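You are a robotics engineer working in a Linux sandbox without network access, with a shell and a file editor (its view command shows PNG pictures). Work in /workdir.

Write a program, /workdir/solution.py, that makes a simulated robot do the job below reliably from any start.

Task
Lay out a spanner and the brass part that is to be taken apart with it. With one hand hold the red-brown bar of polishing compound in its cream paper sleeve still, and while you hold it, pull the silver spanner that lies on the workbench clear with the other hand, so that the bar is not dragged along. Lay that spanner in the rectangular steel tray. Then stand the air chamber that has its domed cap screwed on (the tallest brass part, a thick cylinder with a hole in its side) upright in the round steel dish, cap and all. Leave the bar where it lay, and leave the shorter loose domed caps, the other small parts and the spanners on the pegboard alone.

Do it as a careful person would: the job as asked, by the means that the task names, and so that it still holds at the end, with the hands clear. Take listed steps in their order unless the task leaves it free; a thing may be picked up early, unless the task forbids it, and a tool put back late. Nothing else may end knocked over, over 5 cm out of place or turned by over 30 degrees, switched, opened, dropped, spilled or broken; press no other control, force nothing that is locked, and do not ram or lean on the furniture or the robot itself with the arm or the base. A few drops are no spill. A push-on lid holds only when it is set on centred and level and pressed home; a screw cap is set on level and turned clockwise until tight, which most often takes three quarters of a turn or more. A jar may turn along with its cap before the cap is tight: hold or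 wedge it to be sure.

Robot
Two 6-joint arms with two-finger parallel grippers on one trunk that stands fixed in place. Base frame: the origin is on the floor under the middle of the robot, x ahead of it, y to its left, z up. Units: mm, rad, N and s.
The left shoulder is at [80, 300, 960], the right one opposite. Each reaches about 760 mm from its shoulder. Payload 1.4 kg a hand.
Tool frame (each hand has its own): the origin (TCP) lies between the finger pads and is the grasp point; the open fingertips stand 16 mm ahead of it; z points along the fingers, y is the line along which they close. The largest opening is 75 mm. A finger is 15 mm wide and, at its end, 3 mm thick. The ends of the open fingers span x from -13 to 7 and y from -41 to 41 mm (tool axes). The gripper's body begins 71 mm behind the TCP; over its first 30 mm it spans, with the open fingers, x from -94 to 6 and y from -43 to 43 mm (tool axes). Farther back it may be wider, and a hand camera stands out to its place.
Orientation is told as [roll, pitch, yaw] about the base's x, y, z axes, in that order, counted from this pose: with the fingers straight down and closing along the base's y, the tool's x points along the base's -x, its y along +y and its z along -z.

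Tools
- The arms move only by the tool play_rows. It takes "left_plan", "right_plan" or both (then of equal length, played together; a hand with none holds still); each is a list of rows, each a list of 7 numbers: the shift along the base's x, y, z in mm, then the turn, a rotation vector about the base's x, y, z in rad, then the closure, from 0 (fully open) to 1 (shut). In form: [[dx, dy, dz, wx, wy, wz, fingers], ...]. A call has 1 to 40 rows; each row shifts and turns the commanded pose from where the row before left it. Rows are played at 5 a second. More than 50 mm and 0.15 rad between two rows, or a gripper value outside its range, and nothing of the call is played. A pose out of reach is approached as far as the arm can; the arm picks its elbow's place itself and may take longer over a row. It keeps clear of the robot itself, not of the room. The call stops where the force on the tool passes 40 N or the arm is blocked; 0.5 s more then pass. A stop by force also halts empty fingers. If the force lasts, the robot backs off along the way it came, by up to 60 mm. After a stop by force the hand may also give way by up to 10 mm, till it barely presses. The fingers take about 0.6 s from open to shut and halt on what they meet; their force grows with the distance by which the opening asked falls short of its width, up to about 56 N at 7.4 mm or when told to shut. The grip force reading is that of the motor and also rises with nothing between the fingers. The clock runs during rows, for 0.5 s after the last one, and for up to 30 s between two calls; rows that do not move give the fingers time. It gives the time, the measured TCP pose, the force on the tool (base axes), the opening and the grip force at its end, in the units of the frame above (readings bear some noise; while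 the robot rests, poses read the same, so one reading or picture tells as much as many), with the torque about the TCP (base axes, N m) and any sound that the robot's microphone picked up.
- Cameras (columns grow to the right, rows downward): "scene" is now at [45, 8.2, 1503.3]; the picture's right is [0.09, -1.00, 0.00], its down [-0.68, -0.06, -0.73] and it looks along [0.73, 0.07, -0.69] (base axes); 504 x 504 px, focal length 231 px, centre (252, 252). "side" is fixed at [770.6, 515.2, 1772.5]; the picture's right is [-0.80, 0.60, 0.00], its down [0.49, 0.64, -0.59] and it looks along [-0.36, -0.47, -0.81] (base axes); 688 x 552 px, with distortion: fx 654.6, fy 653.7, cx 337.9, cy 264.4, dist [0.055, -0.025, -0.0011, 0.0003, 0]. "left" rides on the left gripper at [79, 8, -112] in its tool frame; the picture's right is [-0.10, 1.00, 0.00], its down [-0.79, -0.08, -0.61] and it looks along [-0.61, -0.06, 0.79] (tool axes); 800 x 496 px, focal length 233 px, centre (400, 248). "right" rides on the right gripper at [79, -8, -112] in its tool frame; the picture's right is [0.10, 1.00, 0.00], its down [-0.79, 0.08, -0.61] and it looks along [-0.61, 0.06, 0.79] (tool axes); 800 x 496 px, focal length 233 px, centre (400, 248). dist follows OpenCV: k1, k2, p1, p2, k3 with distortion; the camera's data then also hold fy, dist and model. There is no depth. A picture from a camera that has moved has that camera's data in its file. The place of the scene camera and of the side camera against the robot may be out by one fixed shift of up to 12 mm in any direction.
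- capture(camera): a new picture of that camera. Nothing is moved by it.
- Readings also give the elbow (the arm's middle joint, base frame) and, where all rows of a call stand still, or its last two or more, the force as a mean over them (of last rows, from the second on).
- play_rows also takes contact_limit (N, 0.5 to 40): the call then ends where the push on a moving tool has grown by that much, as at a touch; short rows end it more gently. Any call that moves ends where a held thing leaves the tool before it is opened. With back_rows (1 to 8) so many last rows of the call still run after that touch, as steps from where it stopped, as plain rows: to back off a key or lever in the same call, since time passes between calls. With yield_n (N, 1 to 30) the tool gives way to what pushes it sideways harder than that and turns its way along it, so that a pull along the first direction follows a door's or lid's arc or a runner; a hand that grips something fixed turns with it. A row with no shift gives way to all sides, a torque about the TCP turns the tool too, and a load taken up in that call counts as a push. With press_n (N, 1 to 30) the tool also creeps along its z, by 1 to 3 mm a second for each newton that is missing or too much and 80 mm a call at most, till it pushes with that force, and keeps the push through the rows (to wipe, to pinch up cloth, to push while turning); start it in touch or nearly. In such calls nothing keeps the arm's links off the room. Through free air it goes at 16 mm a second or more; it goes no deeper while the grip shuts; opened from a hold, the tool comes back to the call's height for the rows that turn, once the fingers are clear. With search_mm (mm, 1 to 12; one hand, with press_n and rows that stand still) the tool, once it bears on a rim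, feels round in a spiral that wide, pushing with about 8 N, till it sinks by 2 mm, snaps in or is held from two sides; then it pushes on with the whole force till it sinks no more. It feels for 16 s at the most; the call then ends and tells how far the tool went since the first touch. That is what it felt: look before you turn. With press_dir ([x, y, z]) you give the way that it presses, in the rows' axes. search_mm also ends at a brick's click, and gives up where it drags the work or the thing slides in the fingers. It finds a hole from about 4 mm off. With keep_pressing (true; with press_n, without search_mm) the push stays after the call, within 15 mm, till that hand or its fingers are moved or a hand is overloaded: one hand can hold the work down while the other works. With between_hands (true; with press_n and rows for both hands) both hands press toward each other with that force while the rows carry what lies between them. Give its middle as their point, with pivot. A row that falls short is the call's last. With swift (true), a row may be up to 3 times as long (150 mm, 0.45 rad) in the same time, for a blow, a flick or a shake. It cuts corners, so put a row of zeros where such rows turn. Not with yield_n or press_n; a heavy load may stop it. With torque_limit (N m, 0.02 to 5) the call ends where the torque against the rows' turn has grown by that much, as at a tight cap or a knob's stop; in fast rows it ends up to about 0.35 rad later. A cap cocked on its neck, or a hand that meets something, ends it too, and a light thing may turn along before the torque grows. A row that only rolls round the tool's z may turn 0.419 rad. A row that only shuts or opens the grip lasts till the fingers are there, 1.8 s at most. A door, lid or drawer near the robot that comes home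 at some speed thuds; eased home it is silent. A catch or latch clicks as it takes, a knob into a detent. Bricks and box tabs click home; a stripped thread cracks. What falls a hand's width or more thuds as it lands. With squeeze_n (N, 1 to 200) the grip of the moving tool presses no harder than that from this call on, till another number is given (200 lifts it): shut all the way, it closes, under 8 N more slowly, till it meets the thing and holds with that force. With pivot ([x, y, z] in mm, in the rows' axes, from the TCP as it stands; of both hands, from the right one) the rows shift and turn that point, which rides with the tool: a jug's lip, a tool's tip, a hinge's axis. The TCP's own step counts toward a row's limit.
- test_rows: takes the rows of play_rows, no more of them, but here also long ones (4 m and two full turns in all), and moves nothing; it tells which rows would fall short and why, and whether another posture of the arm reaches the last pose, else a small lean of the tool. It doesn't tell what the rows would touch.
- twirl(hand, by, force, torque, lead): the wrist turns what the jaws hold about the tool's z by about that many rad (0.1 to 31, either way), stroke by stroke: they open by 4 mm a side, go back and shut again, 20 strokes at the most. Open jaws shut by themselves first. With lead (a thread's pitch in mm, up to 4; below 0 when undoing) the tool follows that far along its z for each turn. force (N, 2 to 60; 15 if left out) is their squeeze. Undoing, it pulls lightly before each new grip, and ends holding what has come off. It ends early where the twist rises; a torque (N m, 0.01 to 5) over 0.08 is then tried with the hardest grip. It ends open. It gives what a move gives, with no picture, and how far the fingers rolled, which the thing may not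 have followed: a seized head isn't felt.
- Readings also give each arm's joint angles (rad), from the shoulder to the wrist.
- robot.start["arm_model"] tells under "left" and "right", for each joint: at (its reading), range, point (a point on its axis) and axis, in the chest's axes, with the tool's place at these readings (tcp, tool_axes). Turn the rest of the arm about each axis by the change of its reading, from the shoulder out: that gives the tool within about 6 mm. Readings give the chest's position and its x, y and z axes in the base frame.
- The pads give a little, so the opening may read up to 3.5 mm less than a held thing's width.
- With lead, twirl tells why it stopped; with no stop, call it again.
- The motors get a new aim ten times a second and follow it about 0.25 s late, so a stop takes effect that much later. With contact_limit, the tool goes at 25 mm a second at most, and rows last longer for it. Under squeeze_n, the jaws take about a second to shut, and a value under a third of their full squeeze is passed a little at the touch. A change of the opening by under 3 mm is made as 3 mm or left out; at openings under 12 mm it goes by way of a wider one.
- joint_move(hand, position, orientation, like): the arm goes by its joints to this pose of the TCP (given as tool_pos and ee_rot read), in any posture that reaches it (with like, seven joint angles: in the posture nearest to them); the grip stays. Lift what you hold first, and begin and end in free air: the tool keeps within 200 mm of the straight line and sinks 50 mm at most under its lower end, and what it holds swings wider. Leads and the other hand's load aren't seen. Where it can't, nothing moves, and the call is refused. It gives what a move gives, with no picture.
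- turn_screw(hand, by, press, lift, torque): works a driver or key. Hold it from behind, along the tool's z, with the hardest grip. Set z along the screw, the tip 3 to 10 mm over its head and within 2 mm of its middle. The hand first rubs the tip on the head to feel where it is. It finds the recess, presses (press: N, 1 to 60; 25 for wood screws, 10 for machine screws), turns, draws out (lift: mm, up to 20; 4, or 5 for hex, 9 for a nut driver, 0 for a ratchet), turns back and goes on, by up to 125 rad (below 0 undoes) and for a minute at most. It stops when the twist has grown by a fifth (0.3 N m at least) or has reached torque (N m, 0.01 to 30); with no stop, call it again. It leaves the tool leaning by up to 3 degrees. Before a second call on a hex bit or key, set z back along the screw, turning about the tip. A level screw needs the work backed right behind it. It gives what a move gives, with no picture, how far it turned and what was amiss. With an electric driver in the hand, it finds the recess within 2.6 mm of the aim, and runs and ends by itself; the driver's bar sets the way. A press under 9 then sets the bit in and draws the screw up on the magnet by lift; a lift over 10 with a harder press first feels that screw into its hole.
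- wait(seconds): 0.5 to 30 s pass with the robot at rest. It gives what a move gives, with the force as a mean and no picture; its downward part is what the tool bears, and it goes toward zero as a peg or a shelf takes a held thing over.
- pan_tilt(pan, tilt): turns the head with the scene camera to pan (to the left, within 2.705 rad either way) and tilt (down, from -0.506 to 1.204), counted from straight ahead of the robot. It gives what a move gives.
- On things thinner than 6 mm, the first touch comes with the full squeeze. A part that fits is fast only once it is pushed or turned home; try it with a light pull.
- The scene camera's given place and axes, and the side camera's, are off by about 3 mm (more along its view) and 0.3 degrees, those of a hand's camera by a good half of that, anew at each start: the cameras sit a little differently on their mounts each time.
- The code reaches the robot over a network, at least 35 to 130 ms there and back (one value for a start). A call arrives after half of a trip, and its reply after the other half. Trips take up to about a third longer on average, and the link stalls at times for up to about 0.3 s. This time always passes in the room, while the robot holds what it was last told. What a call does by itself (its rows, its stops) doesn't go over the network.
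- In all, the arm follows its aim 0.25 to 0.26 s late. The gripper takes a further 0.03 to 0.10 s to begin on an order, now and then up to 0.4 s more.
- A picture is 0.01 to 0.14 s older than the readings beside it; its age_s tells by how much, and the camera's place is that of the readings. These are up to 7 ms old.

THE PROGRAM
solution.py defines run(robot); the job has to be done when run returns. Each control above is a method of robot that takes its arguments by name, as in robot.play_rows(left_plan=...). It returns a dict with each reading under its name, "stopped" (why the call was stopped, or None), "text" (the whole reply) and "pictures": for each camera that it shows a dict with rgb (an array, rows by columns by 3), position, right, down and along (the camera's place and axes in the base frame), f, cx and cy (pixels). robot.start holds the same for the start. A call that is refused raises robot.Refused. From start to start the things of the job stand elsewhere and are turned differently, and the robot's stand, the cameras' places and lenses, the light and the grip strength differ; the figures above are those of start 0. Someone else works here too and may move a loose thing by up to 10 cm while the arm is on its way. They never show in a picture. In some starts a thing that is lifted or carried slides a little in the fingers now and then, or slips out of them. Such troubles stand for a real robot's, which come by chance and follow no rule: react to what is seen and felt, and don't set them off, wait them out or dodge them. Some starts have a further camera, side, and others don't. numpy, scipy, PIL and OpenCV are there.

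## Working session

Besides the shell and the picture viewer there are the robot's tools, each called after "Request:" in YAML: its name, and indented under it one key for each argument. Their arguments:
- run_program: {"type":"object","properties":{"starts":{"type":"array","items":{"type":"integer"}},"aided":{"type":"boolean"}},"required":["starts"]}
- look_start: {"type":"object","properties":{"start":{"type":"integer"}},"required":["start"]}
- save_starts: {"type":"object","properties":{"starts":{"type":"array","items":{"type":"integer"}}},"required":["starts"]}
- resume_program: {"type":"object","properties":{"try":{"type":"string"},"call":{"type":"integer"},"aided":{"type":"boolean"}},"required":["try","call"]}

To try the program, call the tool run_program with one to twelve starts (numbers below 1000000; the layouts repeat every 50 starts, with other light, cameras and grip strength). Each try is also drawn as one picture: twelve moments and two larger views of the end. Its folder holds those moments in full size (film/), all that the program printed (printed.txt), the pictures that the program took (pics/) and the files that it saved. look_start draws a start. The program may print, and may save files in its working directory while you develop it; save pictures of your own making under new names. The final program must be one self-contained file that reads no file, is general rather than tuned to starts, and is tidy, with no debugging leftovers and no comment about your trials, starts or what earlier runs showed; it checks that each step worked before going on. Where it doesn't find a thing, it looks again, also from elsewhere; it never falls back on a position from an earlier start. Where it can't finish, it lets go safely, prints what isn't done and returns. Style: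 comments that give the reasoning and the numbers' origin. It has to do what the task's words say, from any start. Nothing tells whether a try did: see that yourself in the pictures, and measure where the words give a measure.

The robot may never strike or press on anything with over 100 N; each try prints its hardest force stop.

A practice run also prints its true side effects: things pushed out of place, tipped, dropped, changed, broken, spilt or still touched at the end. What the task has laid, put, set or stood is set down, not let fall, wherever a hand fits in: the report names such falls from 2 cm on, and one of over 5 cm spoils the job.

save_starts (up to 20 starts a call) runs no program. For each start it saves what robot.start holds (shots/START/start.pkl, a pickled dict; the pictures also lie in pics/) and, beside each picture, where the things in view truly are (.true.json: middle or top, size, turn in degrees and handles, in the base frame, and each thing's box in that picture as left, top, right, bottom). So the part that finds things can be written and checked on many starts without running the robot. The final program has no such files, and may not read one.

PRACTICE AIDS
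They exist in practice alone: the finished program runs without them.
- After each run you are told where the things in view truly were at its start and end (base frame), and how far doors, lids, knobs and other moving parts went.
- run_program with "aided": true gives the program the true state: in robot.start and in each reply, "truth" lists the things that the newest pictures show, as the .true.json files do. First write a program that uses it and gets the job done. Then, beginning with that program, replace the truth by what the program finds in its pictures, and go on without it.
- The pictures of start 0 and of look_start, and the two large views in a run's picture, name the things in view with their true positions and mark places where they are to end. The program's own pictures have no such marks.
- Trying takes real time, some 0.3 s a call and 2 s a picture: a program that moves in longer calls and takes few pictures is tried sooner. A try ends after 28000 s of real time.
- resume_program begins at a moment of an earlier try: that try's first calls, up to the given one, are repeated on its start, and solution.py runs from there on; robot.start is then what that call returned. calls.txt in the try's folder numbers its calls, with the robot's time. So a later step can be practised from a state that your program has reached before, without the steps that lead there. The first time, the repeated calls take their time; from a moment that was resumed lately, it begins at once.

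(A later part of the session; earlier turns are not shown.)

Request:
run_program:
  starts: [169,170,171,172,174,175]
  aided: true

```text
start 169: the program ran to its end; ended at 140 s after 73 calls; force stops 0; side effects: none; picture: runs/021_start169/film.png
truly, at the start (base frame, mm): bar of polishing compound middle [485.0, 57.0, 893.0], turned -177.0 degrees; 13 mm spanner middle [580.0, -75.0, 884.0], turned -139.0 degrees; parts tray top [524.0, -278.0, 884.0], turned -21.0 degrees; air chamber middle [550.0, 190.0, 901.0], turned -90.0 degrees; dish top [481.0, 381.0, 894.0], turned 84.0 degrees; steel parts dish middle [481.0, 381.0, 901.0], turned 84.0 degrees; steel parts tray middle [524.0, -278.0, 891.0], turned -21.0 degrees; domed cap middle [550.0, 190.0, 942.0], turned -90.0 degrees; threaded pipe nipple middle [638.0, 248.0, 886.0], turned -77.0 degrees; threaded pipe nipple middle [643.0, 236.0, 886.0], turned -77.0 degrees; threaded pipe nipple middle [649.0, 224.0, 886.0], turned -77.0 degrees; threaded pipe nipple middle [652.0, 210.0, 886.0], turned -81.0 degrees; threaded pipe nipple middle [653.0, 197.0, 886.0], turned -81.0 degrees; tin of wax middle [630.0, -470.0, 891.0], turned -90.0 degrees; vent button middle [670.0, -335.0, 912.0], slid to -0.0 (shut 0.0, open 4.0); lid of the wax tin middle [630.0, -470.0, 900.0], turned -90.0 degrees
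truly, at the end (base frame, mm): bar of polishing compound middle [485.0, 57.0, 893.0], turned -177.0 degrees; 13 mm spanner middle [580.0, -75.0, 884.0], turned -139.0 degrees; parts tray top [524.0, -278.0, 884.0], turned -21.0 degrees; air chamber middle [484.0, 378.0, 915.0], turned 32.0 degrees; dish top [481.0, 381.0, 894.0], turned 84.0 degrees; domed cap middle [484.0, 378.0, 956.0], turned 32.0 degrees; steel parts dish middle [481.0, 381.0, 901.0], turned 84.0 degrees; steel parts tray middle [524.0, -278.0, 891.0], turned -21.0 degrees; clamp ram middle [690.0, -280.0, 1050.0], slid to 0.0 (shut 0.0, open 32.0); hand pump middle [680.0, -380.0, 1003.0], slid to -0.0 (shut 0.0, open 40.0); clamp lever middle [710.0, -258.0, 1090.0], turned to 0.0 degrees (shut 0.0, open 90.0); sealing pad middle [690.0, -280.0, 983.0], slid to -0.0 (shut 0.0, open 13.0); vent button middle [670.0, -335.0, 912.0], slid to -0.0 (shut 0.0, open 4.0); threaded pipe nipple middle [638.0, 248.0, 886.0], turned -77.0 degrees; threaded pipe nipple middle [643.0, 236.0, 886.0], turned -77.0 degrees; threaded pipe nipple middle [649.0, 224.0, 886.0], turned -77.0 degrees
truly, parts that move: vent button slides from 0 (shut) to 4 (open) mm: -0 at the start, -0 to -0 on the way, -0 at the end; parts scale tare button slides from 0 (shut) to 2 (open) mm: -0 at the start, -0 to -0 on the way, -0 at the end; hand pump slides from 0 (shut) to 40 (open) mm: -0 at the start, -0 to -0 on the way, -0 at the end; clamp ram slides from 0 (shut) to 32 (open) mm: 0 at the start, 0 to 0 on the way, 0 at the end; clamp lever turns from 0 (shut) to 90 (open) degrees: 0 at the start, 0 to 0 on the way, 0 at the end; sealing pad slides from 0 (shut) to 13 (open) mm: -0 at the start, -0 to -0 on the way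, -0 at the end
Trying again: the chamber has slipped out.
Done: the spanner lies in the tray and the chamber stands in the dish.

start 170: the program ran to its end; ended at 136 s after 77 calls; force stops 0; side effects: none; picture: runs/021_start170/film.png
truly, at the start (base frame, mm): bar of polishing compound middle [460.0, 43.0, 893.0], turned 54.0 degrees; 13 mm spanner middle [547.0, -141.0, 884.0], turned 53.0 degrees; parts tray top [461.0, -370.0, 884.0], turned -78.0 degrees; air chamber middle [600.0, 140.0, 901.0], turned -90.0 degrees; dish top [521.0, 362.0, 894.0], turned 0.0 degrees; steel parts tray middle [461.0, -370.0, 891.0], turned -78.0 degrees; steel parts dish middle [521.0, 362.0, 901.0], turned 0.0 degrees; domed cap middle [600.0, 140.0, 942.0], turned -90.0 degrees; threaded pipe nipple middle [688.0, 198.0, 886.0], turned -77.0 degrees; threaded pipe nipple middle [693.0, 186.0, 886.0], turned -77.0 degrees; threaded pipe nipple middle [699.0, 174.0, 886.0], turned -77.0 degrees; threaded pipe nipple middle [702.0, 160.0, 886.0], turned -81.0 degrees; threaded pipe nipple middle [703.0, 147.0, 886.0], turned -81.0 degrees; vent button middle [720.0, -385.0, 912.0], slid to -0.0 (shut 0.0, open 4.0); threaded pipe nipple middle [729.0, 214.0, 886.0], turned -73.0 degrees; threaded pipe nipple middle [709.0, 135.0, 886.0], turned -79.0 degrees
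truly, at the end (base frame, mm): bar of polishing compound middle [460.0, 43.0, 893.0], turned 54.0 degrees; 13 mm spanner middle [547.0, -141.0, 884.0], turned 53.0 degrees; parts tray top [461.0, -370.0, 884.0], turned -78.0 degrees; air chamber middle [522.0, 365.0, 915.0], turned 167.0 degrees; dish top [521.0, 362.0, 894.0], turned 0.0 degrees; domed cap middle [522.0, 365.0, 956.0], turned 167.0 degrees; steel parts dish middle [521.0, 362.0, 901.0], turned 0.0 degrees; steel parts tray middle [461.0, -370.0, 891.0], turned -78.0 degrees; clamp ram middle [740.0, -330.0, 1050.0], slid to 0.0 (shut 0.0, open 32.0); clamp lever middle [760.0, -308.0, 1090.0], turned to 0.0 degrees (shut 0.0, open 90.0); sealing pad middle [740.0, -330.0, 983.0], slid to -0.0 (shut 0.0, open 13.0); hand pump middle [730.0, -430.0, 1003.0], slid to -0.0 (shut 0.0, open 40.0); threaded pipe nipple middle [688.0, 198.0, 886.0], turned -77.0 degrees; threaded pipe nipple middle [693.0, 186.0, 886.0], turned -77.0 degrees; vent button middle [720.0, -385.0, 912.0], slid to -0.0 (shut 0.0, open 4.0); threaded pipe nipple middle [699.0, 174.0, 886.0], turned -77.0 degrees
truly, parts that move: vent button slides from 0 (shut) to 4 (open) mm: -0 at the start, -0 to -0 on the way, -0 at the end; parts scale tare button slides from 0 (shut) to 2 (open) mm: -0 at the start, -0 to -0 on the way, -0 at the end; clamp ram slides from 0 (shut) to 32 (open) mm: 0 at the start, 0 to 0 on the way, 0 at the end; hand pump slides from 0 (shut) to 40 (open) mm: -0 at the start, -0 to -0 on the way, -0 at the end; clamp lever turns from 0 (shut) to 90 (open) degrees: 0 at the start, 0 to 0 on the way, 0 at the end; sealing pad slides from 0 (shut) to 13 (open) mm: -0 at the start, -0 to -0 on the way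, -0 at the end
Trying again: the chamber has slipped out.
Done: the spanner lies in the tray and the chamber stands in the dish.

start 171: the program ran to its end; ended at 137 s after 73 calls; force stops 0; side effects: none; picture: runs/021_start171/film.png
truly, at the start (base frame, mm): bar of polishing compound middle [351.0, 96.0, 893.0], turned 127.0 degrees; 13 mm spanner middle [527.0, -115.0, 884.0], turned -171.0 degrees; parts tray top [470.0, -317.0, 884.0], turned -41.0 degrees; air chamber middle [500.0, 190.0, 901.0], turned -90.0 degrees; dish top [389.0, 314.0, 894.0], turned -165.0 degrees; steel parts dish middle [389.0, 314.0, 901.0], turned -165.0 degrees; domed cap middle [500.0, 190.0, 942.0], turned -90.0 degrees; steel parts tray middle [470.0, -317.0, 891.0], turned -41.0 degrees; threaded pipe nipple middle [588.0, 248.0, 886.0], turned -77.0 degrees; threaded pipe nipple middle [593.0, 236.0, 886.0], turned -77.0 degrees; threaded pipe nipple middle [599.0, 224.0, 886.0], turned -77.0 degrees; threaded pipe nipple middle [602.0, 210.0, 886.0], turned -81.0 degrees; threaded pipe nipple middle [603.0, 197.0, 886.0], turned -81.0 degrees; threaded pipe nipple middle [609.0, 185.0, 886.0], turned -79.0 degrees; threaded pipe nipple middle [629.0, 264.0, 886.0], turned -73.0 degrees; threaded pipe nipple middle [610.0, 172.0, 886.0], turned -80.0 degrees
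truly, at the end (base frame, mm): bar of polishing compound middle [351.0, 96.0, 893.0], turned 127.0 degrees; 13 mm spanner middle [527.0, -115.0, 884.0], turned -171.0 degrees; parts tray top [470.0, -317.0, 884.0], turned -41.0 degrees; air chamber middle [400.0, 312.0, 915.0], turned -136.0 degrees; dish top [389.0, 314.0, 894.0], turned -165.0 degrees; domed cap middle [400.0, 312.0, 956.0], turned -136.0 degrees; steel parts tray middle [470.0, -317.0, 891.0], turned -41.0 degrees; steel parts dish middle [389.0, 314.0, 901.0], turned -165.0 degrees; clamp ram middle [640.0, -280.0, 1050.0], slid to 0.0 (shut 0.0, open 32.0); hand pump middle [630.0, -380.0, 1003.0], slid to -0.0 (shut 0.0, open 40.0); clamp lever middle [660.0, -258.0, 1090.0], turned to 0.0 degrees (shut 0.0, open 90.0); sealing pad middle [640.0, -280.0, 983.0], slid to -0.0 (shut 0.0, open 13.0); vent button middle [620.0, -335.0, 912.0], slid to -0.0 (shut 0.0, open 4.0); threaded pipe nipple middle [588.0, 248.0, 886.0], turned -77.0 degrees; threaded pipe nipple middle [593.0, 236.0, 886.0], turned -77.0 degrees; threaded pipe nipple middle [599.0, 224.0, 886.0], turned -77.0 degrees
truly, parts that move: hand pump slides from 0 (shut) to 40 (open) mm: -0 at the start, -0 to -0 on the way, -0 at the end; vent button slides from 0 (shut) to 4 (open) mm: -0 at the start, -0 to -0 on the way, -0 at the end; bristles of the tube brush slides from 0 (shut) to 3 (open) mm: -0 at the start, -0 to -0 on the way, -0 at the end; clamp ram slides from 0 (shut) to 32 (open) mm: 0 at the start, 0 to 0 on the way, 0 at the end; clamp lever turns from 0 (shut) to 90 (open) degrees: 0 at the start, 0 to 0 on the way, 0 at the end; sealing pad slides from 0 (shut) to 13 (open) mm: -0 at the start, -0 to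 -0 on the way, -0 at the end
Trying again: the chamber has slipped out.
Done: the spanner lies in the tray and the chamber stands in the dish.

start 172: the program ran to its end; ended at 189 s after 97 calls; force stops 0; side effects: chamber was dropped, not set down; air chamber was let fall 5 cm into its place; picture: runs/021_start172/film.png
truly, at the start (base frame, mm): bar of polishing compound middle [451.0, 106.0, 893.0], turned -95.0 degrees; 13 mm spanner middle [642.0, -95.0, 884.0], turned 174.0 degrees; parts tray top [475.0, -404.0, 884.0], turned -172.0 degrees; air chamber middle [600.0, 140.0, 901.0], turned -90.0 degrees; dish top [543.0, 296.0, 894.0], turned -145.0 degrees; steel parts tray middle [475.0, -404.0, 891.0], turned -172.0 degrees; steel parts dish middle [543.0, 296.0, 901.0], turned -145.0 degrees; domed cap middle [600.0, 140.0, 942.0], turned -90.0 degrees; threaded pipe nipple middle [688.0, 198.0, 886.0], turned -77.0 degrees; threaded pipe nipple middle [693.0, 186.0, 886.0], turned -77.0 degrees; threaded pipe nipple middle [699.0, 174.0, 886.0], turned -77.0 degrees; threaded pipe nipple middle [702.0, 160.0, 886.0], turned -81.0 degrees; threaded pipe nipple middle [703.0, 147.0, 886.0], turned -81.0 degrees; vent button middle [720.0, -385.0, 912.0], slid to -0.0 (shut 0.0, open 4.0); threaded pipe nipple middle [729.0, 214.0, 886.0], turned -73.0 degrees; threaded pipe nipple middle [709.0, 135.0, 886.0], turned -79.0 degrees
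truly, at the end (base frame, mm): bar of polishing compound middle [451.0, 106.0, 893.0], turned -95.0 degrees; 13 mm spanner middle [642.0, -95.0, 884.0], turned 174.0 degrees; parts tray top [475.0, -404.0, 884.0], turned -172.0 degrees; air chamber middle [547.0, 297.0, 915.0], turned 128.0 degrees; dish top [543.0, 296.0, 894.0], turned -145.0 degrees; domed cap middle [547.0, 297.0, 956.0], turned 128.0 degrees; steel parts dish middle [543.0, 296.0, 901.0], turned -145.0 degrees; steel parts tray middle [475.0, -404.0, 891.0], turned -172.0 degrees; clamp ram middle [740.0, -330.0, 1050.0], slid to 0.0 (shut 0.0, open 32.0); clamp lever middle [760.0, -308.0, 1090.0], turned to 0.0 degrees (shut 0.0, open 90.0); sealing pad middle [740.0, -330.0, 983.0], slid to -0.0 (shut 0.0, open 13.0); hand pump middle [730.0, -430.0, 1003.0], slid to -0.0 (shut 0.0, open 40.0); threaded pipe nipple middle [688.0, 198.0, 886.0], turned -77.0 degrees; threaded pipe nipple middle [693.0, 186.0, 886.0], turned -77.0 degrees; vent button middle [720.0, -385.0, 912.0], slid to -0.0 (shut 0.0, open 4.0); threaded pipe nipple middle [699.0, 174.0, 886.0], turned -77.0 degrees
truly, parts that move: vent button slides from 0 (shut) to 4 (open) mm: -0 at the start, -0 to -0 on the way, -0 at the end; parts scale tare button slides from 0 (shut) to 2 (open) mm: -0 at the start, -0 to -0 on the way, -0 at the end; sealing pad slides from 0 (shut) to 13 (open) mm: -0 at the start, -0 to -0 on the way, -0 at the end; clamp ram slides from 0 (shut) to 32 (open) mm: 0 at the start, 0 to 0 on the way, 0 at the end; hand pump slides from 0 (shut) to 40 (open) mm: -0 at the start, -0 to -0 on the way, -0 at the end; clamp lever turns from 0 (shut) to 90 (open) degrees: 0 at the start, 0 to 0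 on the way, 0 at the end
Trying again: the chamber has slipped out.
Trying again: the chamber has slipped out.
Done: the spanner lies in the tray and the chamber stands in the dish.

start 174: the program ran to its end; ended at 124 s after 70 calls; force stops 0; side effects: none; picture: runs/021_start174/film.png
truly, at the start (base frame, mm): bar of polishing compound middle [414.0, 145.0, 893.0], turned 103.0 degrees; 13 mm spanner middle [461.0, -32.0, 884.0], turned -89.0 degrees; parts tray top [519.0, -291.0, 884.0], turned 156.0 degrees; air chamber middle [550.0, 190.0, 901.0], turned -90.0 degrees; dish top [485.0, 405.0, 894.0], turned -145.0 degrees; steel parts dish middle [485.0, 405.0, 901.0], turned -145.0 degrees; steel parts tray middle [519.0, -291.0, 891.0], turned 156.0 degrees; domed cap middle [550.0, 190.0, 942.0], turned -90.0 degrees; threaded pipe nipple middle [638.0, 248.0, 886.0], turned -77.0 degrees; threaded pipe nipple middle [643.0, 236.0, 886.0], turned -77.0 degrees; threaded pipe nipple middle [649.0, 224.0, 886.0], turned -77.0 degrees; threaded pipe nipple middle [652.0, 210.0, 886.0], turned -81.0 degrees; threaded pipe nipple middle [653.0, 197.0, 886.0], turned -81.0 degrees; tin of wax middle [630.0, -470.0, 891.0], turned -90.0 degrees; lid of the wax tin middle [630.0, -470.0, 900.0], turned -90.0 degrees; vent button middle [670.0, -335.0, 912.0], slid to -0.0 (shut 0.0, open 4.0)
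truly, at the end (base frame, mm): bar of polishing compound middle [414.0, 145.0, 893.0], turned 103.0 degrees; 13 mm spanner middle [461.0, -32.0, 884.0], turned -89.0 degrees; parts tray top [519.0, -291.0, 884.0], turned 156.0 degrees; air chamber middle [490.0, 407.0, 915.0], turned -51.0 degrees; dish top [485.0, 405.0, 894.0], turned -145.0 degrees; domed cap middle [490.0, 407.0, 956.0], turned -51.0 degrees; steel parts tray middle [519.0, -291.0, 891.0], turned 156.0 degrees; steel parts dish middle [485.0, 405.0, 901.0], turned -145.0 degrees; clamp ram middle [690.0, -280.0, 1050.0], slid to 0.0 (shut 0.0, open 32.0); hand pump middle [680.0, -380.0, 1003.0], slid to -0.0 (shut 0.0, open 40.0); clamp lever middle [710.0, -258.0, 1090.0], turned to 0.0 degrees (shut 0.0, open 90.0); sealing pad middle [690.0, -280.0, 983.0], slid to -0.0 (shut 0.0, open 13.0); threaded pipe nipple middle [638.0, 248.0, 886.0], turned -77.0 degrees; threaded pipe nipple middle [643.0, 236.0, 886.0], turned -77.0 degrees; threaded pipe nipple middle [649.0, 224.0, 886.0], turned -77.0 degrees; vent button middle [670.0, -335.0, 912.0], slid to -0.0 (shut 0.0, open 4.0)
truly, parts that move: vent button slides from 0 (shut) to 4 (open) mm: -0 at the start, -0 to -0 on the way, -0 at the end; sealing pad slides from 0 (shut) to 13 (open) mm: -0 at the start, -0 to -0 on the way, -0 at the end; hand pump slides from 0 (shut) to 40 (open) mm: -0 at the start, -0 to -0 on the way, -0 at the end; clamp ram slides from 0 (shut) to 32 (open) mm: 0 at the start, 0 to 0 on the way, 0 at the end; clamp lever turns from 0 (shut) to 90 (open) degrees: 0 at the start, 0 to 0 on the way, 0 at the end
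Trying again: the chamber has slipped out.
Done: the spanner lies in the tray and the chamber stands in the dish.

start 175: the program ran to its end; ended at 242 s after 117 calls; force stops 0; side effects: none; picture: runs/021_start175/film.png
truly, at the start (base frame, mm): bar of polishing compound middle [394.0, 173.0, 893.0], turned -139.0 degrees; 13 mm spanner middle [532.0, -32.0, 884.0], turned -29.0 degrees; parts tray top [538.0, -225.0, 884.0], turned -172.0 degrees; air chamber middle [550.0, 240.0, 901.0], turned -90.0 degrees; dish top [470.0, 423.0, 894.0], turned 71.0 degrees; steel parts dish middle [470.0, 423.0, 901.0], turned 71.0 degrees; steel parts tray middle [538.0, -225.0, 891.0], turned -172.0 degrees; domed cap middle [550.0, 240.0, 942.0], turned -90.0 degrees; threaded pipe nipple middle [638.0, 298.0, 886.0], turned -77.0 degrees; threaded pipe nipple middle [643.0, 286.0, 886.0], turned -77.0 degrees; threaded pipe nipple middle [649.0, 274.0, 886.0], turned -77.0 degrees; tin of wax middle [630.0, -420.0, 891.0], turned -90.0 degrees; threaded pipe nipple middle [652.0, 260.0, 886.0], turned -81.0 degrees; lid of the wax tin middle [630.0, -420.0, 900.0], turned -90.0 degrees; threaded pipe nipple middle [653.0, 247.0, 886.0], turned -81.0 degrees; threaded pipe nipple middle [659.0, 235.0, 886.0], turned -79.0 degrees
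truly, at the end (base frame, mm): bar of polishing compound middle [394.0, 173.0, 893.0], turned -139.0 degrees; 13 mm spanner middle [532.0, -32.0, 884.0], turned -29.0 degrees; parts tray top [538.0, -225.0, 884.0], turned -172.0 degrees; air chamber middle [474.0, 425.0, 915.0], turned -161.0 degrees; dish top [470.0, 423.0, 894.0], turned 71.0 degrees; domed cap middle [474.0, 425.0, 956.0], turned -161.0 degrees; steel parts dish middle [470.0, 423.0, 901.0], turned 71.0 degrees; steel parts tray middle [538.0, -225.0, 891.0], turned -172.0 degrees; clamp ram middle [690.0, -230.0, 1050.0], slid to 0.0 (shut 0.0, open 32.0); clamp lever middle [710.0, -208.0, 1090.0], turned to 0.0 degrees (shut 0.0, open 90.0); threaded pipe nipple middle [638.0, 298.0, 886.0], turned -77.0 degrees; threaded pipe nipple middle [643.0, 286.0, 886.0], turned -77.0 degrees; sealing pad middle [690.0, -230.0, 983.0], slid to -0.0 (shut 0.0, open 13.0); threaded pipe nipple middle [649.0, 274.0, 886.0], turned -77.0 degrees; threaded pipe nipple middle [652.0, 260.0, 886.0], turned -81.0 degrees; threaded pipe nipple middle [653.0, 247.0, 886.0], turned -81.0 degrees
truly, parts that move: vent button slides from 0 (shut) to 4 (open) mm: -0 at the start, -0 to -0 on the way, -0 at the end; hand pump slides from 0 (shut) to 40 (open) mm: -0 at the start, -0 to -0 on the way, -0 at the end; sealing pad slides from 0 (shut) to 13 (open) mm: -0 at the start, -0 to -0 on the way, -0 at the end; clamp ram slides from 0 (shut) to 32 (open) mm: 0 at the start, 0 to 0 on the way, 0 at the end; clamp lever turns from 0 (shut) to 90 (open) degrees: 0 at the start, 0 to 0 on the way, 0 at the end; bristles of the tube brush slides from 0 (shut) to 3 (open) mm: -0 at the start, -0 to -0 on the way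, -0 at the end
Trying again: the chamber has slipped out.
Done: the spanner lies in the tray and the chamber stands in the dish.
```

```bash
cd /workdir/runs && for d in 021_*; do echo "== $d"; awk '/DROP/{f=1} f' $d/log.txt | grep -E "grip |chamber \[|^!!|^done" | grep -v "view #.*slip.*xxx" | sed -E 's/view (#[0-9]+) [lr] m([0-9.]+) \[[^]]*\] \[[^]]*\]/\1 m\2/; s/  +/ /g; s/chamber //' | cut -c1-125; done
```

```text
== 021_start169
!! Trying again: the has slipped out.
 found [506.6 272.4 895. ] y-131 t90 edge 0.41 score 0.28 true [488. 253. 895.] y-41 t90
 grip u5 z62 yaw-0 tilt0 pitch60
 look [503.2 269.7 895. ] y-130 t90 edge 0.40 col 0.87 free 1.00 true [488. 253. 895.] y-41 t90
 look [503.6 269.9 895. ] y-130 t90 edge 0.37 col 0.82 free 1.00 true [488. 253. 895.] y-41 t90
 #53 m0.49 load [502.9 270.2 949.7] y-130 t89 sc 0.47 slip [ 1.1 -0.2 -4. ] 0 true [488. 254. 948.] y-42 t89
 #55 m0.64 load [482.9 380.7 960.4] y9 t0 sc 0.40 slip [ 0.5 -1. -3.5] 0 true [482. 377. 980.] y35 t2
 #60 m0.64 load [481.4 384.4 932.2] y-147 t1 sc 0.42 slip [ 1.9 -1. -4.9] 0 true [481. 379. 952.] y32 t1
 #67 m0.71 load [484.5 380.2 894.9] y-141 t1 sc 0.41 slip [ 1.7 -1.7 -5.9] 2 true [486. 378. 915.] y32 t1
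 look [486. 378.4 894. ] y0 t0 edge 0.49 col 0.41 free 1.00 true [484. 378. 915.] y32 t0
!! Done: the spanner lies in the tray and the stands in the dish.
done 310s 465MB gaps {}
== 021_start170
!! Trying again: the has slipped out.
 found [536.1 246.3 895. ] y-161 t90 edge 0.45 score 0.36 true [508. 231. 895.] y-70 t90
 grip u5 z69 yaw180 tilt0 pitch-50
 look [536. 246.5 895. ] y-160 t90 edge 0.41 col 0.72 free 1.00 true [508. 231. 895.] y-70 t90
 look [538.2 245.8 895. ] y-162 t90 edge 0.41 col 0.54 free 1.00 true [508. 231. 895.] y-70 t90
 #53 m0.71 load [535.1 241.9 948.3] y-163 t89 sc 0.45 slip [ 0.6 -3.1 -3.3] -0 true [508. 227. 946.] y-71 t89
 #55 m0.72 load [542.9 357.2 983.6] y110 t3 sc 0.67 slip [ 8.5 -2.1 -9.7] 1 true [536. 351. 994.] y167 t5
 #62 m0.73 load [527.9 377.1 927.2] y-124 t1 sc 0.59 slip [ 6.1 -2.1 -4.8] 2 true [520. 367. 943.] y167 t2
 #71 m0.75 load [529.1 375.5 898.5] y-148 t1 sc 0.60 slip [ 5.3 -2. -4.2] 2 true [521. 366. 916.] y167 t2
 look [528.3 374.7 894. ] y0 t0 edge 0.51 col 0.93 free 1.00 true [522. 365. 915.] y167 t0
!! Done: the spanner lies in the tray and the stands in the dish.
done 305s 358MB gaps {'dish': (5, 73)}
== 021_start171
!! Trying again: the has slipped out.
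 found [365.9 306.7 901.1] y-143 t49 edge 0.19 score 0.19 true [370. 313. 916.] y129 t69
 grip u1 z66 yaw15 tilt0 pitch20
 look [376. 316.2 901.1] y-146 t49 edge 0.32 col 0.91 free 1.00 true [370. 313. 916.] y129 t69
 look [378.2 317.9 901.1] y-147 t49 edge 0.39 col 0.76 free 1.00 true [370. 313. 916.] y129 t69
 #53 m0.60 load [378.8 321.8 954.8] y-145 t48 sc 0.40 slip [ 8. -1.1 -5.7] -0 true [370. 312. 961.] y127 t69
 #55 m0.64 load [379.8 328.1 957.3] y-36 t21 sc 0.48 slip [16.2 -0.5 -5.9] 19 true [389. 319. 970.] y-134 t22
 #59 m0.61 load [389.2 320.7 930. ] y-175 t1 sc 0.48 slip [16.3 -0. -6.6] 19 true [393. 314. 947.] y-135 t1
 #68 m0.58 load [397.7 317. 897. ] y164 t2 sc 0.47 slip [16.2 -0.8 -5.5] 20 true [400. 312. 915.] y-136 t1
 look [401.2 315.7 894. ] y0 t0 edge 0.41 col 0.58 free 1.00 true [400. 312. 915.] y-136 t0
!! Done: the spanner lies in the tray and the stands in the dish.
done 306s 507MB gaps {'dish': (5, 49)}
== 021_start172
!! Trying again: the has slipped out.
 found [594.6 304.3 909. ] y146 t90 edge 0.35 score 0.20 true [570. 316. 909.] y-122 t90
 grip u5 z37 yaw180 tilt0 pitch-40
 look [595.2 304.5 909. ] y149 t90 edge 0.42 col 0.86 free 0.73 true [570. 316. 909.] y-122 t90
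 look [595.2 304.5 909. ] y149 t90 edge 0.13 col 0.00 free 0.27 true [570. 316. 909.] y-122 t90
!! Trying again: the has slipped out.
 found [599.1 298.6 909. ] y142 t90 edge 0.35 score 0.26 true [573. 309. 909.] y-123 t90
 grip u1 z73 yaw165 tilt0 pitch-50
 look [598.9 295.1 909. ] y149 t90 edge 0.41 col 0.79 free 0.87 true [573. 309. 909.] y-123 t90
 look [603.7 295.9 909. ] y148 t90 edge 0.55 col 0.82 free 0.71 true [573. 309. 909.] y-123 t90
 #75 m0.68 load [597.4 308.3 948.7] y148 t89 sc 0.59 slip [10.1 -0.1 -7.8] 2 true [580. 313. 947.] y-123 t90
 #77 m0.66 load [556.8 291.9 959.6] y62 t4 sc 0.64 slip [ 6.8 -1.7 2.1] 2 true [553. 288. 983.] y129 t5
 #80 m0.71 load [548.6 302.4 932.4] y-121 t2 sc 0.62 slip [ 7.8 -1.5 4.1] 4 true [544. 296. 957.] y128 t3
 #91 m0.73 load [552. 301.5 894.3] y-170 t2 sc 0.60 slip [ 8.9 -1.2 2.8] 4 true [547. 296. 916.] y128 t3
 look [551.2 301.1 894. ] y0 t0 edge 0.61 col 0.16 free 1.00 true [547. 297. 915.] y128 t0
!! Done: the spanner lies in the tray and the stands in the dish.
done 406s 457MB gaps {'dish': (4, 90)}
== 021_start174
!! Trying again: the has slipped out.
 found [531.3 229.6 880. ] y0 t0 edge 0.48 score 0.33 true [537. 228. 901.] y-82 t0
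 grip u4 z28 yaw-45 tilt0 pitch30
 look [531.6 229.2 880. ] y0 t0 edge 0.54 col 0.48 free 1.00 true [537. 228. 901.] y-82 t0
 look [532.1 229.9 880. ] y0 t0 edge 0.63 col 0.38 free 1.00 true [537. 228. 901.] y-82 t0
 #51 m0.62 load [530.3 229.8 903.9] y-25 t1 sc 0.52 slip [13.7 -1.5 22.8] 0 true [536. 226. 924.] y-81 t2
 #53 m0.67 load [477.2 408.9 963.2] y-44 t0 sc 0.50 slip [14.4 -1.1 23.5] 1 true [484. 406. 983.] y-51 t1
 #56 m0.65 load [476.6 408.6 932. ] y-52 t0 sc 0.49 slip [14.5 -1. 22.6] 0 true [484. 405. 951.] y-51 t1
 #64 m0.58 load [484.2 410.5 895.2] y165 t1 sc 0.50 slip [14.3 -1.4 23. ] 1 true [490. 407. 915.] y-51 t0
 look [484.5 408.5 894. ] y0 t0 edge 0.52 col 0.80 free 1.00 true [490. 407. 915.] y-51 t0
!! Done: the spanner lies in the tray and the stands in the dish.
done 266s 356MB gaps {}
== 021_start175
!! Trying again: the has slipped out.
 MISSING [553.7 229.7 880. ] y0 t0 edge -0.02 score -0.00 true [480. 406. 909.] y17 t90
 found [489.6 377.2 909. ] y106 t90 edge 0.27 score 0.18 true [480. 406. 909.] y17 t90
 grip u1 z73 yaw165 tilt0 pitch-50
 look [490.3 378.6 909. ] y107 t90 edge 0.45 col 0.68 free 0.92 true [480. 406. 909.] y17 t90
 look [496.8 368.7 909. ] y109 t90 edge 0.49 col 0.37 free 0.74 true [480. 406. 909.] y17 t90
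 #60 m0.74 load [491.9 390. 950.7] y108 t89 sc 0.48 slip [ 10.1 -0.6 -13.6] -0 true [483. 409. 946.] y16 t90
 #62 m0.62 load [509. 185.3 921.2] y-73 t2 sc 0.49 slip [ 3.3 -2.4 -4.3] -0 true [506. 195. 944.] y153 t4
 #63 m0.63 load [505.5 185.3 926.1] y-67 t3 sc 0.48 slip [ 6.6 1. -9. ] -0 true [506. 195. 944.] y153 t4
 #72 m0.61 load [511.9 179.7 883.6] y126 t1 sc 0.45 slip [ 4.7 -0.8 -6.5] 0 true [511. 188. 902.] y153 t2
 look [515.3 179.2 880. ] y0 t0 edge 0.42 col 0.68 free 1.00 true [511. 188. 901.] y153 t0
 grip u5 z28 yaw-0 tilt0 pitch30
 look [514.9 178.8 880. ] y0 t0 edge 0.49 col 0.22 free 1.00 true [511. 188. 901.] y153 t0
 look [514.1 180.1 880. ] y0 t0 edge 0.55 col 0.18 free 1.00 true [511. 188. 901.] y153 t0
 #96 m0.39 load [512.3 180.2 936.5] y-52 t0 sc 0.36 slip [ 0.5 -1.7 -0.7] 0 true [509. 187. 956.] y154 t0
 #98 m0.62 load [475.1 405.1 954.4] y-64 t1 sc 0.28 slip [-0.3 -1.3 1.1] 0 true [470. 413. 976.] y-162 t1
 #102 m0.61 load [472.3 414.5 936.1] y-152 t0 sc 0.33 slip [ 0.4 -1.3 0.4] 0 true [468. 424. 957.] y-161 t1
 #111 m0.56 load [475.1 415.9 895.8] y-173 t1 sc 0.34 slip [ 1.4 -1.3 -2.9] 0 true [474. 425. 915.] y-161 t0
 look [478.9 415.6 894. ] y0 t0 edge 0.48 col 0.79 free 1.00 true [474. 425. 915.] y-161 t0
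!! Done: the spanner lies in the tray and the stands in the dish.
done 503s 526MB gaps {}
```

```bash
cd /workdir; ls; ls dev; wc -l src/*.py; cat dev/build.sh; ls runs | tail -20
```

```text
__pycache__
dev
pics
runs
shots
solution.py
src
start0
__pycache__
a_.py
build.sh
cache
core.py
data.py
ed.py
fallen.py
fit_ch.py
fit_sp.py
held.py
kin.py
lg.sh
load.py
mem.py
mont.py
reg.py
replay.py
states.py
sum.sh
summ.py
surveys.py
t_109.py
t_22.py
t_53.py
t_58.py
t_all.py
t_bare.py
t_berth.py
t_bright.py
t_ch.py
t_change.py
t_clut.py
t_det.py
t_drop.py
t_fallen.py
t_fix.py
t_intray.py
t_intray2.py
t_look.py
t_look2.py
t_look3.py
t_path.py
t_path20.py
t_plan.py
t_reg.py
t_seat.py
t_seat2.py
t_self.py
t_self2.py
t_topple.py
t_touch.py
t_tray.py
t_tray2.py
tail.py
viz.py
vs.py
x_1.py
x_2.py
x_chamber.py
x_drop_common.py
x_truth_chamber.py
  108 src/a_head.py
  241 src/b_view.py
  326 src/c_shapes.py
  211 src/d_arm.py
  343 src/e_plan.py
  428 src/f_job.py
 1657 total
#!/bin/bash
# build.sh [final]
cd /workdir
cat src/*.py > solution.py
if [ "$1" != final ]; then
  echo "DEV_WRAP = [n for n in 'survey travel take hold_bar release_bar put pull_clear recover find leave'.split() if hasattr(Job, n)]" >> solution.py
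  cat dev/tail.py >> solution.py
  [ -n "$1" ] && cat "$1" >> solution.py
fi
python -m py_compile solution.py && echo built $(wc -l < solution.py) lines
018_start54
018_start56
019_start119
019_start120
019_start121
019_start122
019_start124
019_start125
020_start109
020_start19
020_start20
020_start21
020_start22
020_start53
021_start169
021_start170
021_start171
021_start172
021_start174
021_start175
```

```bash
cd /workdir; cat src/a_head.py src/b_view.py
```

```text
"""Lay the spanner in the tray while the bar is held, then stand the air chamber in the dish.

Units are mm, rad and N. Places are told in the bench map: the base frame as the head camera
sees it. The hands' readings are several degrees off, so each hand picture is matched to the
mottling of the bench top in that map, which tells where the hand truly is.
"""
from collections import namedtuple
from contextlib import suppress
from copy import copy

import cv2
import numpy as np
from scipy.interpolate import interp1d
from scipy.spatial import cKDTree
from scipy.spatial.distance import cdist
from scipy.spatial.transform import Rotation

BENCH = 880.0                       # height of the bench top; the fingers confirm it by touch
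EX, EY, UP = np.eye(3)
HANDS = {"left": 1, "right": -1}    # the side of the base's y that each shoulder is on


class Setback(Exception):
    """A step did not work out, and is worth another try."""


class NoRoom(Setback):
    """No grip or no way is free."""


class Crowded(Setback):
    """The robot has held one arm back from the other."""


class GiveUp(Exception):
    """The job cannot be taken further."""


# ---------------------------------------------------------------- poses
# A pose is a 4 x 4 matrix. All helpers also take stacks of them.

def unit(v):
    return v / np.maximum(np.linalg.norm(v, axis=-1, keepdims=True), 1e-9)


def dot(a, b):
    return (a * b).sum(-1)


def pose(shift=(0, 0, 0), axes=np.eye(3)):
    shift = np.asarray(shift, float)
    out = np.zeros(np.broadcast_shapes(shift.shape[:-1], axes.shape[:-2]) + (4, 4))
    out[..., :3, :3], out[..., :3, 3], out[..., 3, 3] = axes, shift, 1
    return out


def turn(vector):
    vector = np.asarray(vector, float)
    matrices = Rotation.from_rotvec(vector.reshape(-1, 3)).as_matrix()
    return matrices.reshape(vector.shape[:-1] + (3, 3))


def about(axis, angle):
    return turn(np.multiply.outer(angle, axis))


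def place(T):
    return T[..., :3, 3]


def axes(T):
    return T[..., :3, :3]


def apply(T, points):
    return points @ np.swapaxes(axes(T), -1, -2) + place(T)[..., None, :]


def moved(T, shift=(0, 0, 0), spin=(0, 0, 0)):
    """T shifted, and turned about its own origin, in the outer frame's axes."""
    return pose(place(T) + shift, turn(spin) @ axes(T))


def step_to(A, B):
    """The shift and the rotation vector that take A to B, as six numbers."""
    spin = Rotation.from_matrix(axes(B) @ np.swapaxes(axes(A), -1, -2)).as_rotvec()
    return np.concatenate([place(B) - place(A), spin], -1)


def apart(A, B):
    step = step_to(A, B)
    return np.linalg.norm(step[..., :3], axis=-1), np.linalg.norm(step[..., 3:], axis=-1)


def between(A, B, shares):
    steps = np.multiply.outer(shares, step_to(A, B))
    return moved(A, steps[..., :3], steps[..., 3:])


def in_parts(rows, size):
    """Long stacks are worked off in parts, to spare memory."""
    return np.array_split(rows, len(rows) // size + 1)


def combinations(*values):
    return [v.ravel() for v in np.meshgrid(*values, indexing="ij")]


# ---------------------------------------------------------------- pictures

CORNERS = 0.8 * np.column_stack(combinations(*[(-1, 1)] * 3))   # stand in for a unit sphere


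def blur(image, sigma):
    return cv2.GaussianBlur(image, (0, 0), sigma)


def sample(image, uv):
    """Image values at any array of (column, row); zero outside the image."""
    flat = np.asarray(uv, np.float32).reshape(-1, 2)
    # cv2.remap takes no more than 32767 rows or columns, hence the folding.
    folded = np.pad(flat, ((0, -len(flat) % 1024), (0, 0))).reshape(-1, 1024, 2)
    values = cv2.remap(image, folded, None, cv2.INTER_LINEAR).reshape((-1,) + image.shape[2:])
    return values[:len(flat)].reshape(uv.shape[:-1] + image.shape[2:])


def disc(radius):
    return cv2.getStructuringElement(cv2.MORPH_ELLIPSE, (2 * radius + 1,) * 2)


class View:
    """One picture with its camera's pose. Log colours make all cues free of the exposure."""

    def __init__(self, picture):
        self.log = np.log(picture["rgb"].astype(np.float32) + 8)
        red, green, blue = np.moveaxis(blur(self.log, 0.6), 2, 0)
        self.colour = np.dstack([(red + green + blue) / 3, red - green, green - blue])
        self.ground = None          # the bare bench's colour in each cell of the bench map
        self.camera = pose(picture["position"], Rotation.from_matrix(np.column_stack(
            [picture["right"], picture["down"], picture["along"]])).as_matrix())
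        self.focal = picture["f"]
        self.centre = np.array([picture["cx"], picture["cy"]]) - 0.5
        self.free = np.pad(np.ones(np.subtract(self.log.shape[:2], 4), np.float32), 2)
        self.fields = {}
        self.changed = None         # per pixel, from 0 to 1, against an earlier picture

    def compare_with(self, earlier):
        """Grain and moving shadows change a pixel by under 0.08, and a thing by 0.2 or more."""
        change = blur(self.log - earlier.log, 0.8)
        change = cv2.dilate(abs(change - np.median(change, (0, 1))).mean(2), disc(1))
        self.changed = np.where(self.free, np.clip(change / 0.12 - 0.67, 0, 1), np.float32(0.7))

    def project(self, points):
        local = (points - place(self.camera)) @ axes(self.camera)
        return local[..., :2] * self.focal / np.maximum(local[..., 2:], 1e-3) + self.centre

    def hide(self, spheres):
        """Leave out of all judging what the convex hull of these spheres covers."""
        points = (spheres[:, None, :3] + spheres[:, None, 3:] * CORNERS).reshape(-1, 3)
        ahead = points[(points - place(self.camera)) @ self.camera[:3, 2] > 10]
        if len(ahead):
            hull = cv2.convexHull(np.clip(self.project(ahead), -5000, 5000).astype(np.int32))
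            cv2.polylines(cv2.fillConvexPoly(self.free, hull, 0), [hull], True, 0, 5)
            self.fields = {}

    def edges(self, sigma):
        """Per pixel: the edge direction at twice its angle, and whether the pixel is of use.

        Doubling the angle drops the edge's sign, as steel may be lighter or darker than its
        ground. The strength levels off softly, so that glints don't outvote faint outlines.
        """
        sigma = round(2 * sigma) / 2
        if sigma not in self.fields:
            dy, dx = np.gradient(blur(self.log, 0.8), axis=(0, 1))
            xx, xy, yy = [(a * b).mean(2) for a, b in ((dx, dx), (dx, dy), (dy, dy))]
            tensor = np.dstack([xx - yy, 2 * xy, xx + yy]) * self.free[..., None]
            grain = max(np.median(xx + yy), 0.006 ** 2)
            if sigma:
                tensor = blur(tensor, sigma)
            power = tensor[..., 2:] + 1e-9
            strength = np.sqrt(power) / (np.sqrt(power) + 3 * np.sqrt(grain))
            self.fields[sigma] = np.dstack([tensor[..., :2] / power * strength, self.free])
        return self.fields[sigma]


class BenchMap:
    """The bench top as the head camera saw it, laid out flat."""

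    CELL = 2.0                          # finer than the head camera's 3 mm a pixel
    CORNER = np.array([260.0, -760.0])  # the map covers all that the arms can reach
    ROWS, COLUMNS = 760, 350

    def __init__(self, view):
        x, y = np.meshgrid(np.arange(self.COLUMNS) * self.CELL, np.arange(self.ROWS) * self.CELL)
        self.cells = np.dstack([x + self.CORNER[0], y + self.CORNER[1], 0 * x + BENCH])
        self.mottling, self.smooth = self.flatten(view)
        self.bare = self.bare_in(view)
        self.learn_ground(view)

    @classmethod
    def cell_of(cls, points):
        return (points[..., :2] - cls.CORNER) / cls.CELL

    @classmethod
    def paint(cls, cells, points, value, margin, border=None):
        """Fill the points' hull, and draw a border that reaches margin mm to either side."""
        hull = cv2.convexHull(cls.cell_of(points).round().astype(np.int32))
        cv2.fillConvexPoly(cells, hull, value)
        cv2.polylines(cells, [hull], True, border or value, int(2 * margin / cls.CELL))

    def bare_in(self, view):
        """The cells in which a view shows the bare bench."""
        smooth = self.flatten(view)[1] > 0
        # Most of what is smooth 450 to 700 mm ahead is bench; its hue tells the rest of it.
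        light, hue = np.split(sample(blur(view.colour, 1), view.project(self.cells)), [1], 2)
        ahead = smooth & (abs(self.cells[..., 0] - 575) < 125)
        if not ahead.any():
            return ahead
        alike = smooth & (abs(hue - np.median(hue[ahead], 0)) < (0.09, 0.2)).all(2)
        # The floors of tray and dish are smooth too. They outshine the bench round them by 0.3
        # or more, where its own sheen reaches 0.2, or else they are islands of under 20000 mm2.
        total, weight = [blur(np.float32(a * alike), 150 / self.CELL) for a in (light[..., 0], 1)]
        alike &= light[..., 0] < total / (weight + 1e-6) + 0.27
        _, labels, stats, _ = cv2.connectedComponentsWithStats(alike.astype(np.uint8))
        return alike & (stats[labels, cv2.CC_STAT_AREA] * self.CELL ** 2 > 25000)

    def clutter(self, views, known):
        """Points 8 mm apart that fill whatever else may stand on the bench.

        A line of sight that ends on bare bench has passed through air, and nothing stands over
        air. The known things, given as points, count as air, and so does all before the bench.
        """
        bare = [np.float32(self.bare_in(view)) for view in views]
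        behind_edge = np.maximum.accumulate(cv2.dilate(bare[0], np.ones((151, 1))), 1)
        in_sight = sample(views[0].free, views[0].project(self.cells))
        standing = cv2.erode(np.uint8(behind_edge * in_sight), disc(6))
        for points in known:
            self.paint(standing, points, 0, 16)
        standing, found = standing[::4, ::4], []
        for height in range(0, 200, 8):
            level = self.cells[::4, ::4] + height * UP
            for view, mask in zip(views, bare):
                eye = place(view.camera)
                landing = eye + (level - eye) * (eye[2] - BENCH) / max(eye[2] - BENCH - height, 1)
                standing = standing * (sample(mask, self.cell_of(landing)) < 0.5)
            # Stains and shadows come out as slivers or up to 16 mm high, and are not counted.
            standing = cv2.morphologyEx(standing, cv2.MORPH_OPEN, np.ones((3, 3)))
            if height > 16:
                found.append(level[standing > 0])
        return np.concatenate(found)

    def learn_ground(self, view):
        """Sheen and shade change the bench's colour from place to place and view to view."""
        uv = view.project(self.cells)
        weight = (self.bare * (sample(view.free, uv) > 0.99)).astype(np.float32)[..., None]
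        colour = sample(view.colour, uv) * weight
        overall = colour.sum((0, 1)) / (weight.sum() + 1e-6)
        sigma = 35 / self.CELL
        view.ground = (blur(colour, sigma) + 0.01 * overall) / (blur(weight, sigma)[..., None] + 0.01)

    def flatten(self, view):
        """The mottling that a view shows in each cell, and the cells where it shows it."""
        uv = view.project(self.cells)
        offset = self.cells - place(view.camera)
        depth = offset @ view.camera[:3, 2]
        pixel_length = depth / view.focal * np.linalg.norm(offset, axis=2) / -offset[..., 2]
        grey = view.log.mean(2)
        # Near a hand camera a cell spans several pixels, which must be averaged first.
        grey = np.where(depth < 0.6 * self.CELL * view.focal,
                        sample(blur(grey, 1.6), uv), sample(blur(grey, 0.6), uv))
        # Mottles are about 15 mm across and change by under 3 % a mm; things have steeper edges.
        seen = (sample(view.free, uv) > 0.99) & (pixel_length < 9)
        steep = np.hypot(*np.gradient(blur(grey, 1))) > 0.03 * self.CELL
        smooth = cv2.erode((seen & ~steep).astype(np.uint8), disc(2))
        smooth = cv2.morphologyEx(smooth, cv2.MORPH_OPEN, disc(3)).astype(np.float32)

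        def mean(values, mm):
            return blur(values * smooth, mm / self.CELL) / (blur(smooth, mm / self.CELL) + 1e-4)

        # A band pass removes grain and lighting; damping by its local power tames shadows.
        band = mean(grey, 2.5) - mean(grey, 12)
        power = mean(band ** 2, 15)
        usual = np.median(power[smooth > 0]) if smooth.any() else 1.0
        return (2 * band * np.sqrt(usual) / (power + usual) * smooth).astype(np.float32), smooth

    def register(self, view, tcp, guess=None):
        """Put a hand's view where its mottling matches the map's.

        Returns the correction (shift, and turn about the TCP) and the correlation reached.
        Without a guess, all turns up to 9 degrees are tried.
        """
        as_read = view.camera
        lever = place(as_read) - tcp

        def camera(fix):
            return pose(tcp + fix[:3] + turn(fix[3:]) @ lever, turn(fix[3:]) @ axes(as_read))

        def rays(fix, count):
            view.camera = camera(fix)
            values, smooth = self.flatten(view)
            chosen = np.flatnonzero(smooth)
            chosen = chosen[::len(chosen) // count + 1]
            offsets = self.cells.reshape(-1, 3)[chosen] - place(view.camera)
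            return offsets @ turn(fix[3:]), values.ravel()[chosen]

        def landing(fix, directions):
            spin = turn(fix[3:])
            eye, down = tcp + fix[:3] + spin @ lever, directions @ spin.T
            return self.cell_of(eye + down * (BENCH - eye[2]) / np.minimum(down[:, 2:], -1e-3))

        def refine(fix, directions, values, layers):
            # Gauss-Newton, tied weakly to the start so that a narrow view cannot wander off.
            start, tie = fix, 10 / np.array([6, 6, 6, 0.04, 0.04, 0.04]) ** 2
            nudges = np.diag([0.1, 0.1, 0.1, 1e-4, 1e-4, 1e-4])
            for _ in range(12):
                cells = landing(fix, directions)
                found = sample(layers, cells)
                mapped, slope, weight = found[:, 0], found[:, 1:3], found[:, 3]
                match = weight @ (values * mapped) / np.sqrt(
                    (weight @ values ** 2 + 20) * (weight @ mapped ** 2 + 20))
                miss = values - match * mapped
                jacobian = np.array([dot(landing(fix + n, directions) - cells, slope) / n.sum()
                                     for n in nudges])
                weighted = jacobian * weight / (1 + miss ** 2)
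                fix = fix + np.linalg.solve(weighted @ jacobian.T * max(match, 0.3) + np.diag(tie),
                                            weighted @ miss - tie * (fix - start))
            return fix, match

        def layers_of(mottling):
            return np.dstack([mottling, *np.gradient(mottling)[::-1],
                              cv2.erode(self.smooth, disc(1))])

        coarse = layers_of(blur(self.mottling, 1.5))
        directions, values = rays(np.zeros(6) if guess is None else guess, 3000)
        if len(values) < 300:
            return guess, 0.0
        starts = [guess]
        if guess is None:
            spins = np.radians(np.transpose(combinations(*[np.arange(-9, 9.1, 1.5)] * 3)))
            tries = np.pad(spins[np.linalg.norm(spins, axis=1) < np.radians(9.1)], ((0, 0), (3, 0)))
            fits = [values @ sample(coarse, landing(t, directions))[:, 0] for t in tries]
            starts = tries[np.argsort(fits)[-30:]]
        fix = max((refine(s, directions, values, coarse) for s in starts), key=lambda r: r[1])[0]
        fix, match = refine(fix, *rays(fix, 20000), layers_of(self.mottling))
        view.camera = camera(fix)
        self.learn_ground(view)
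        return fix, match
```

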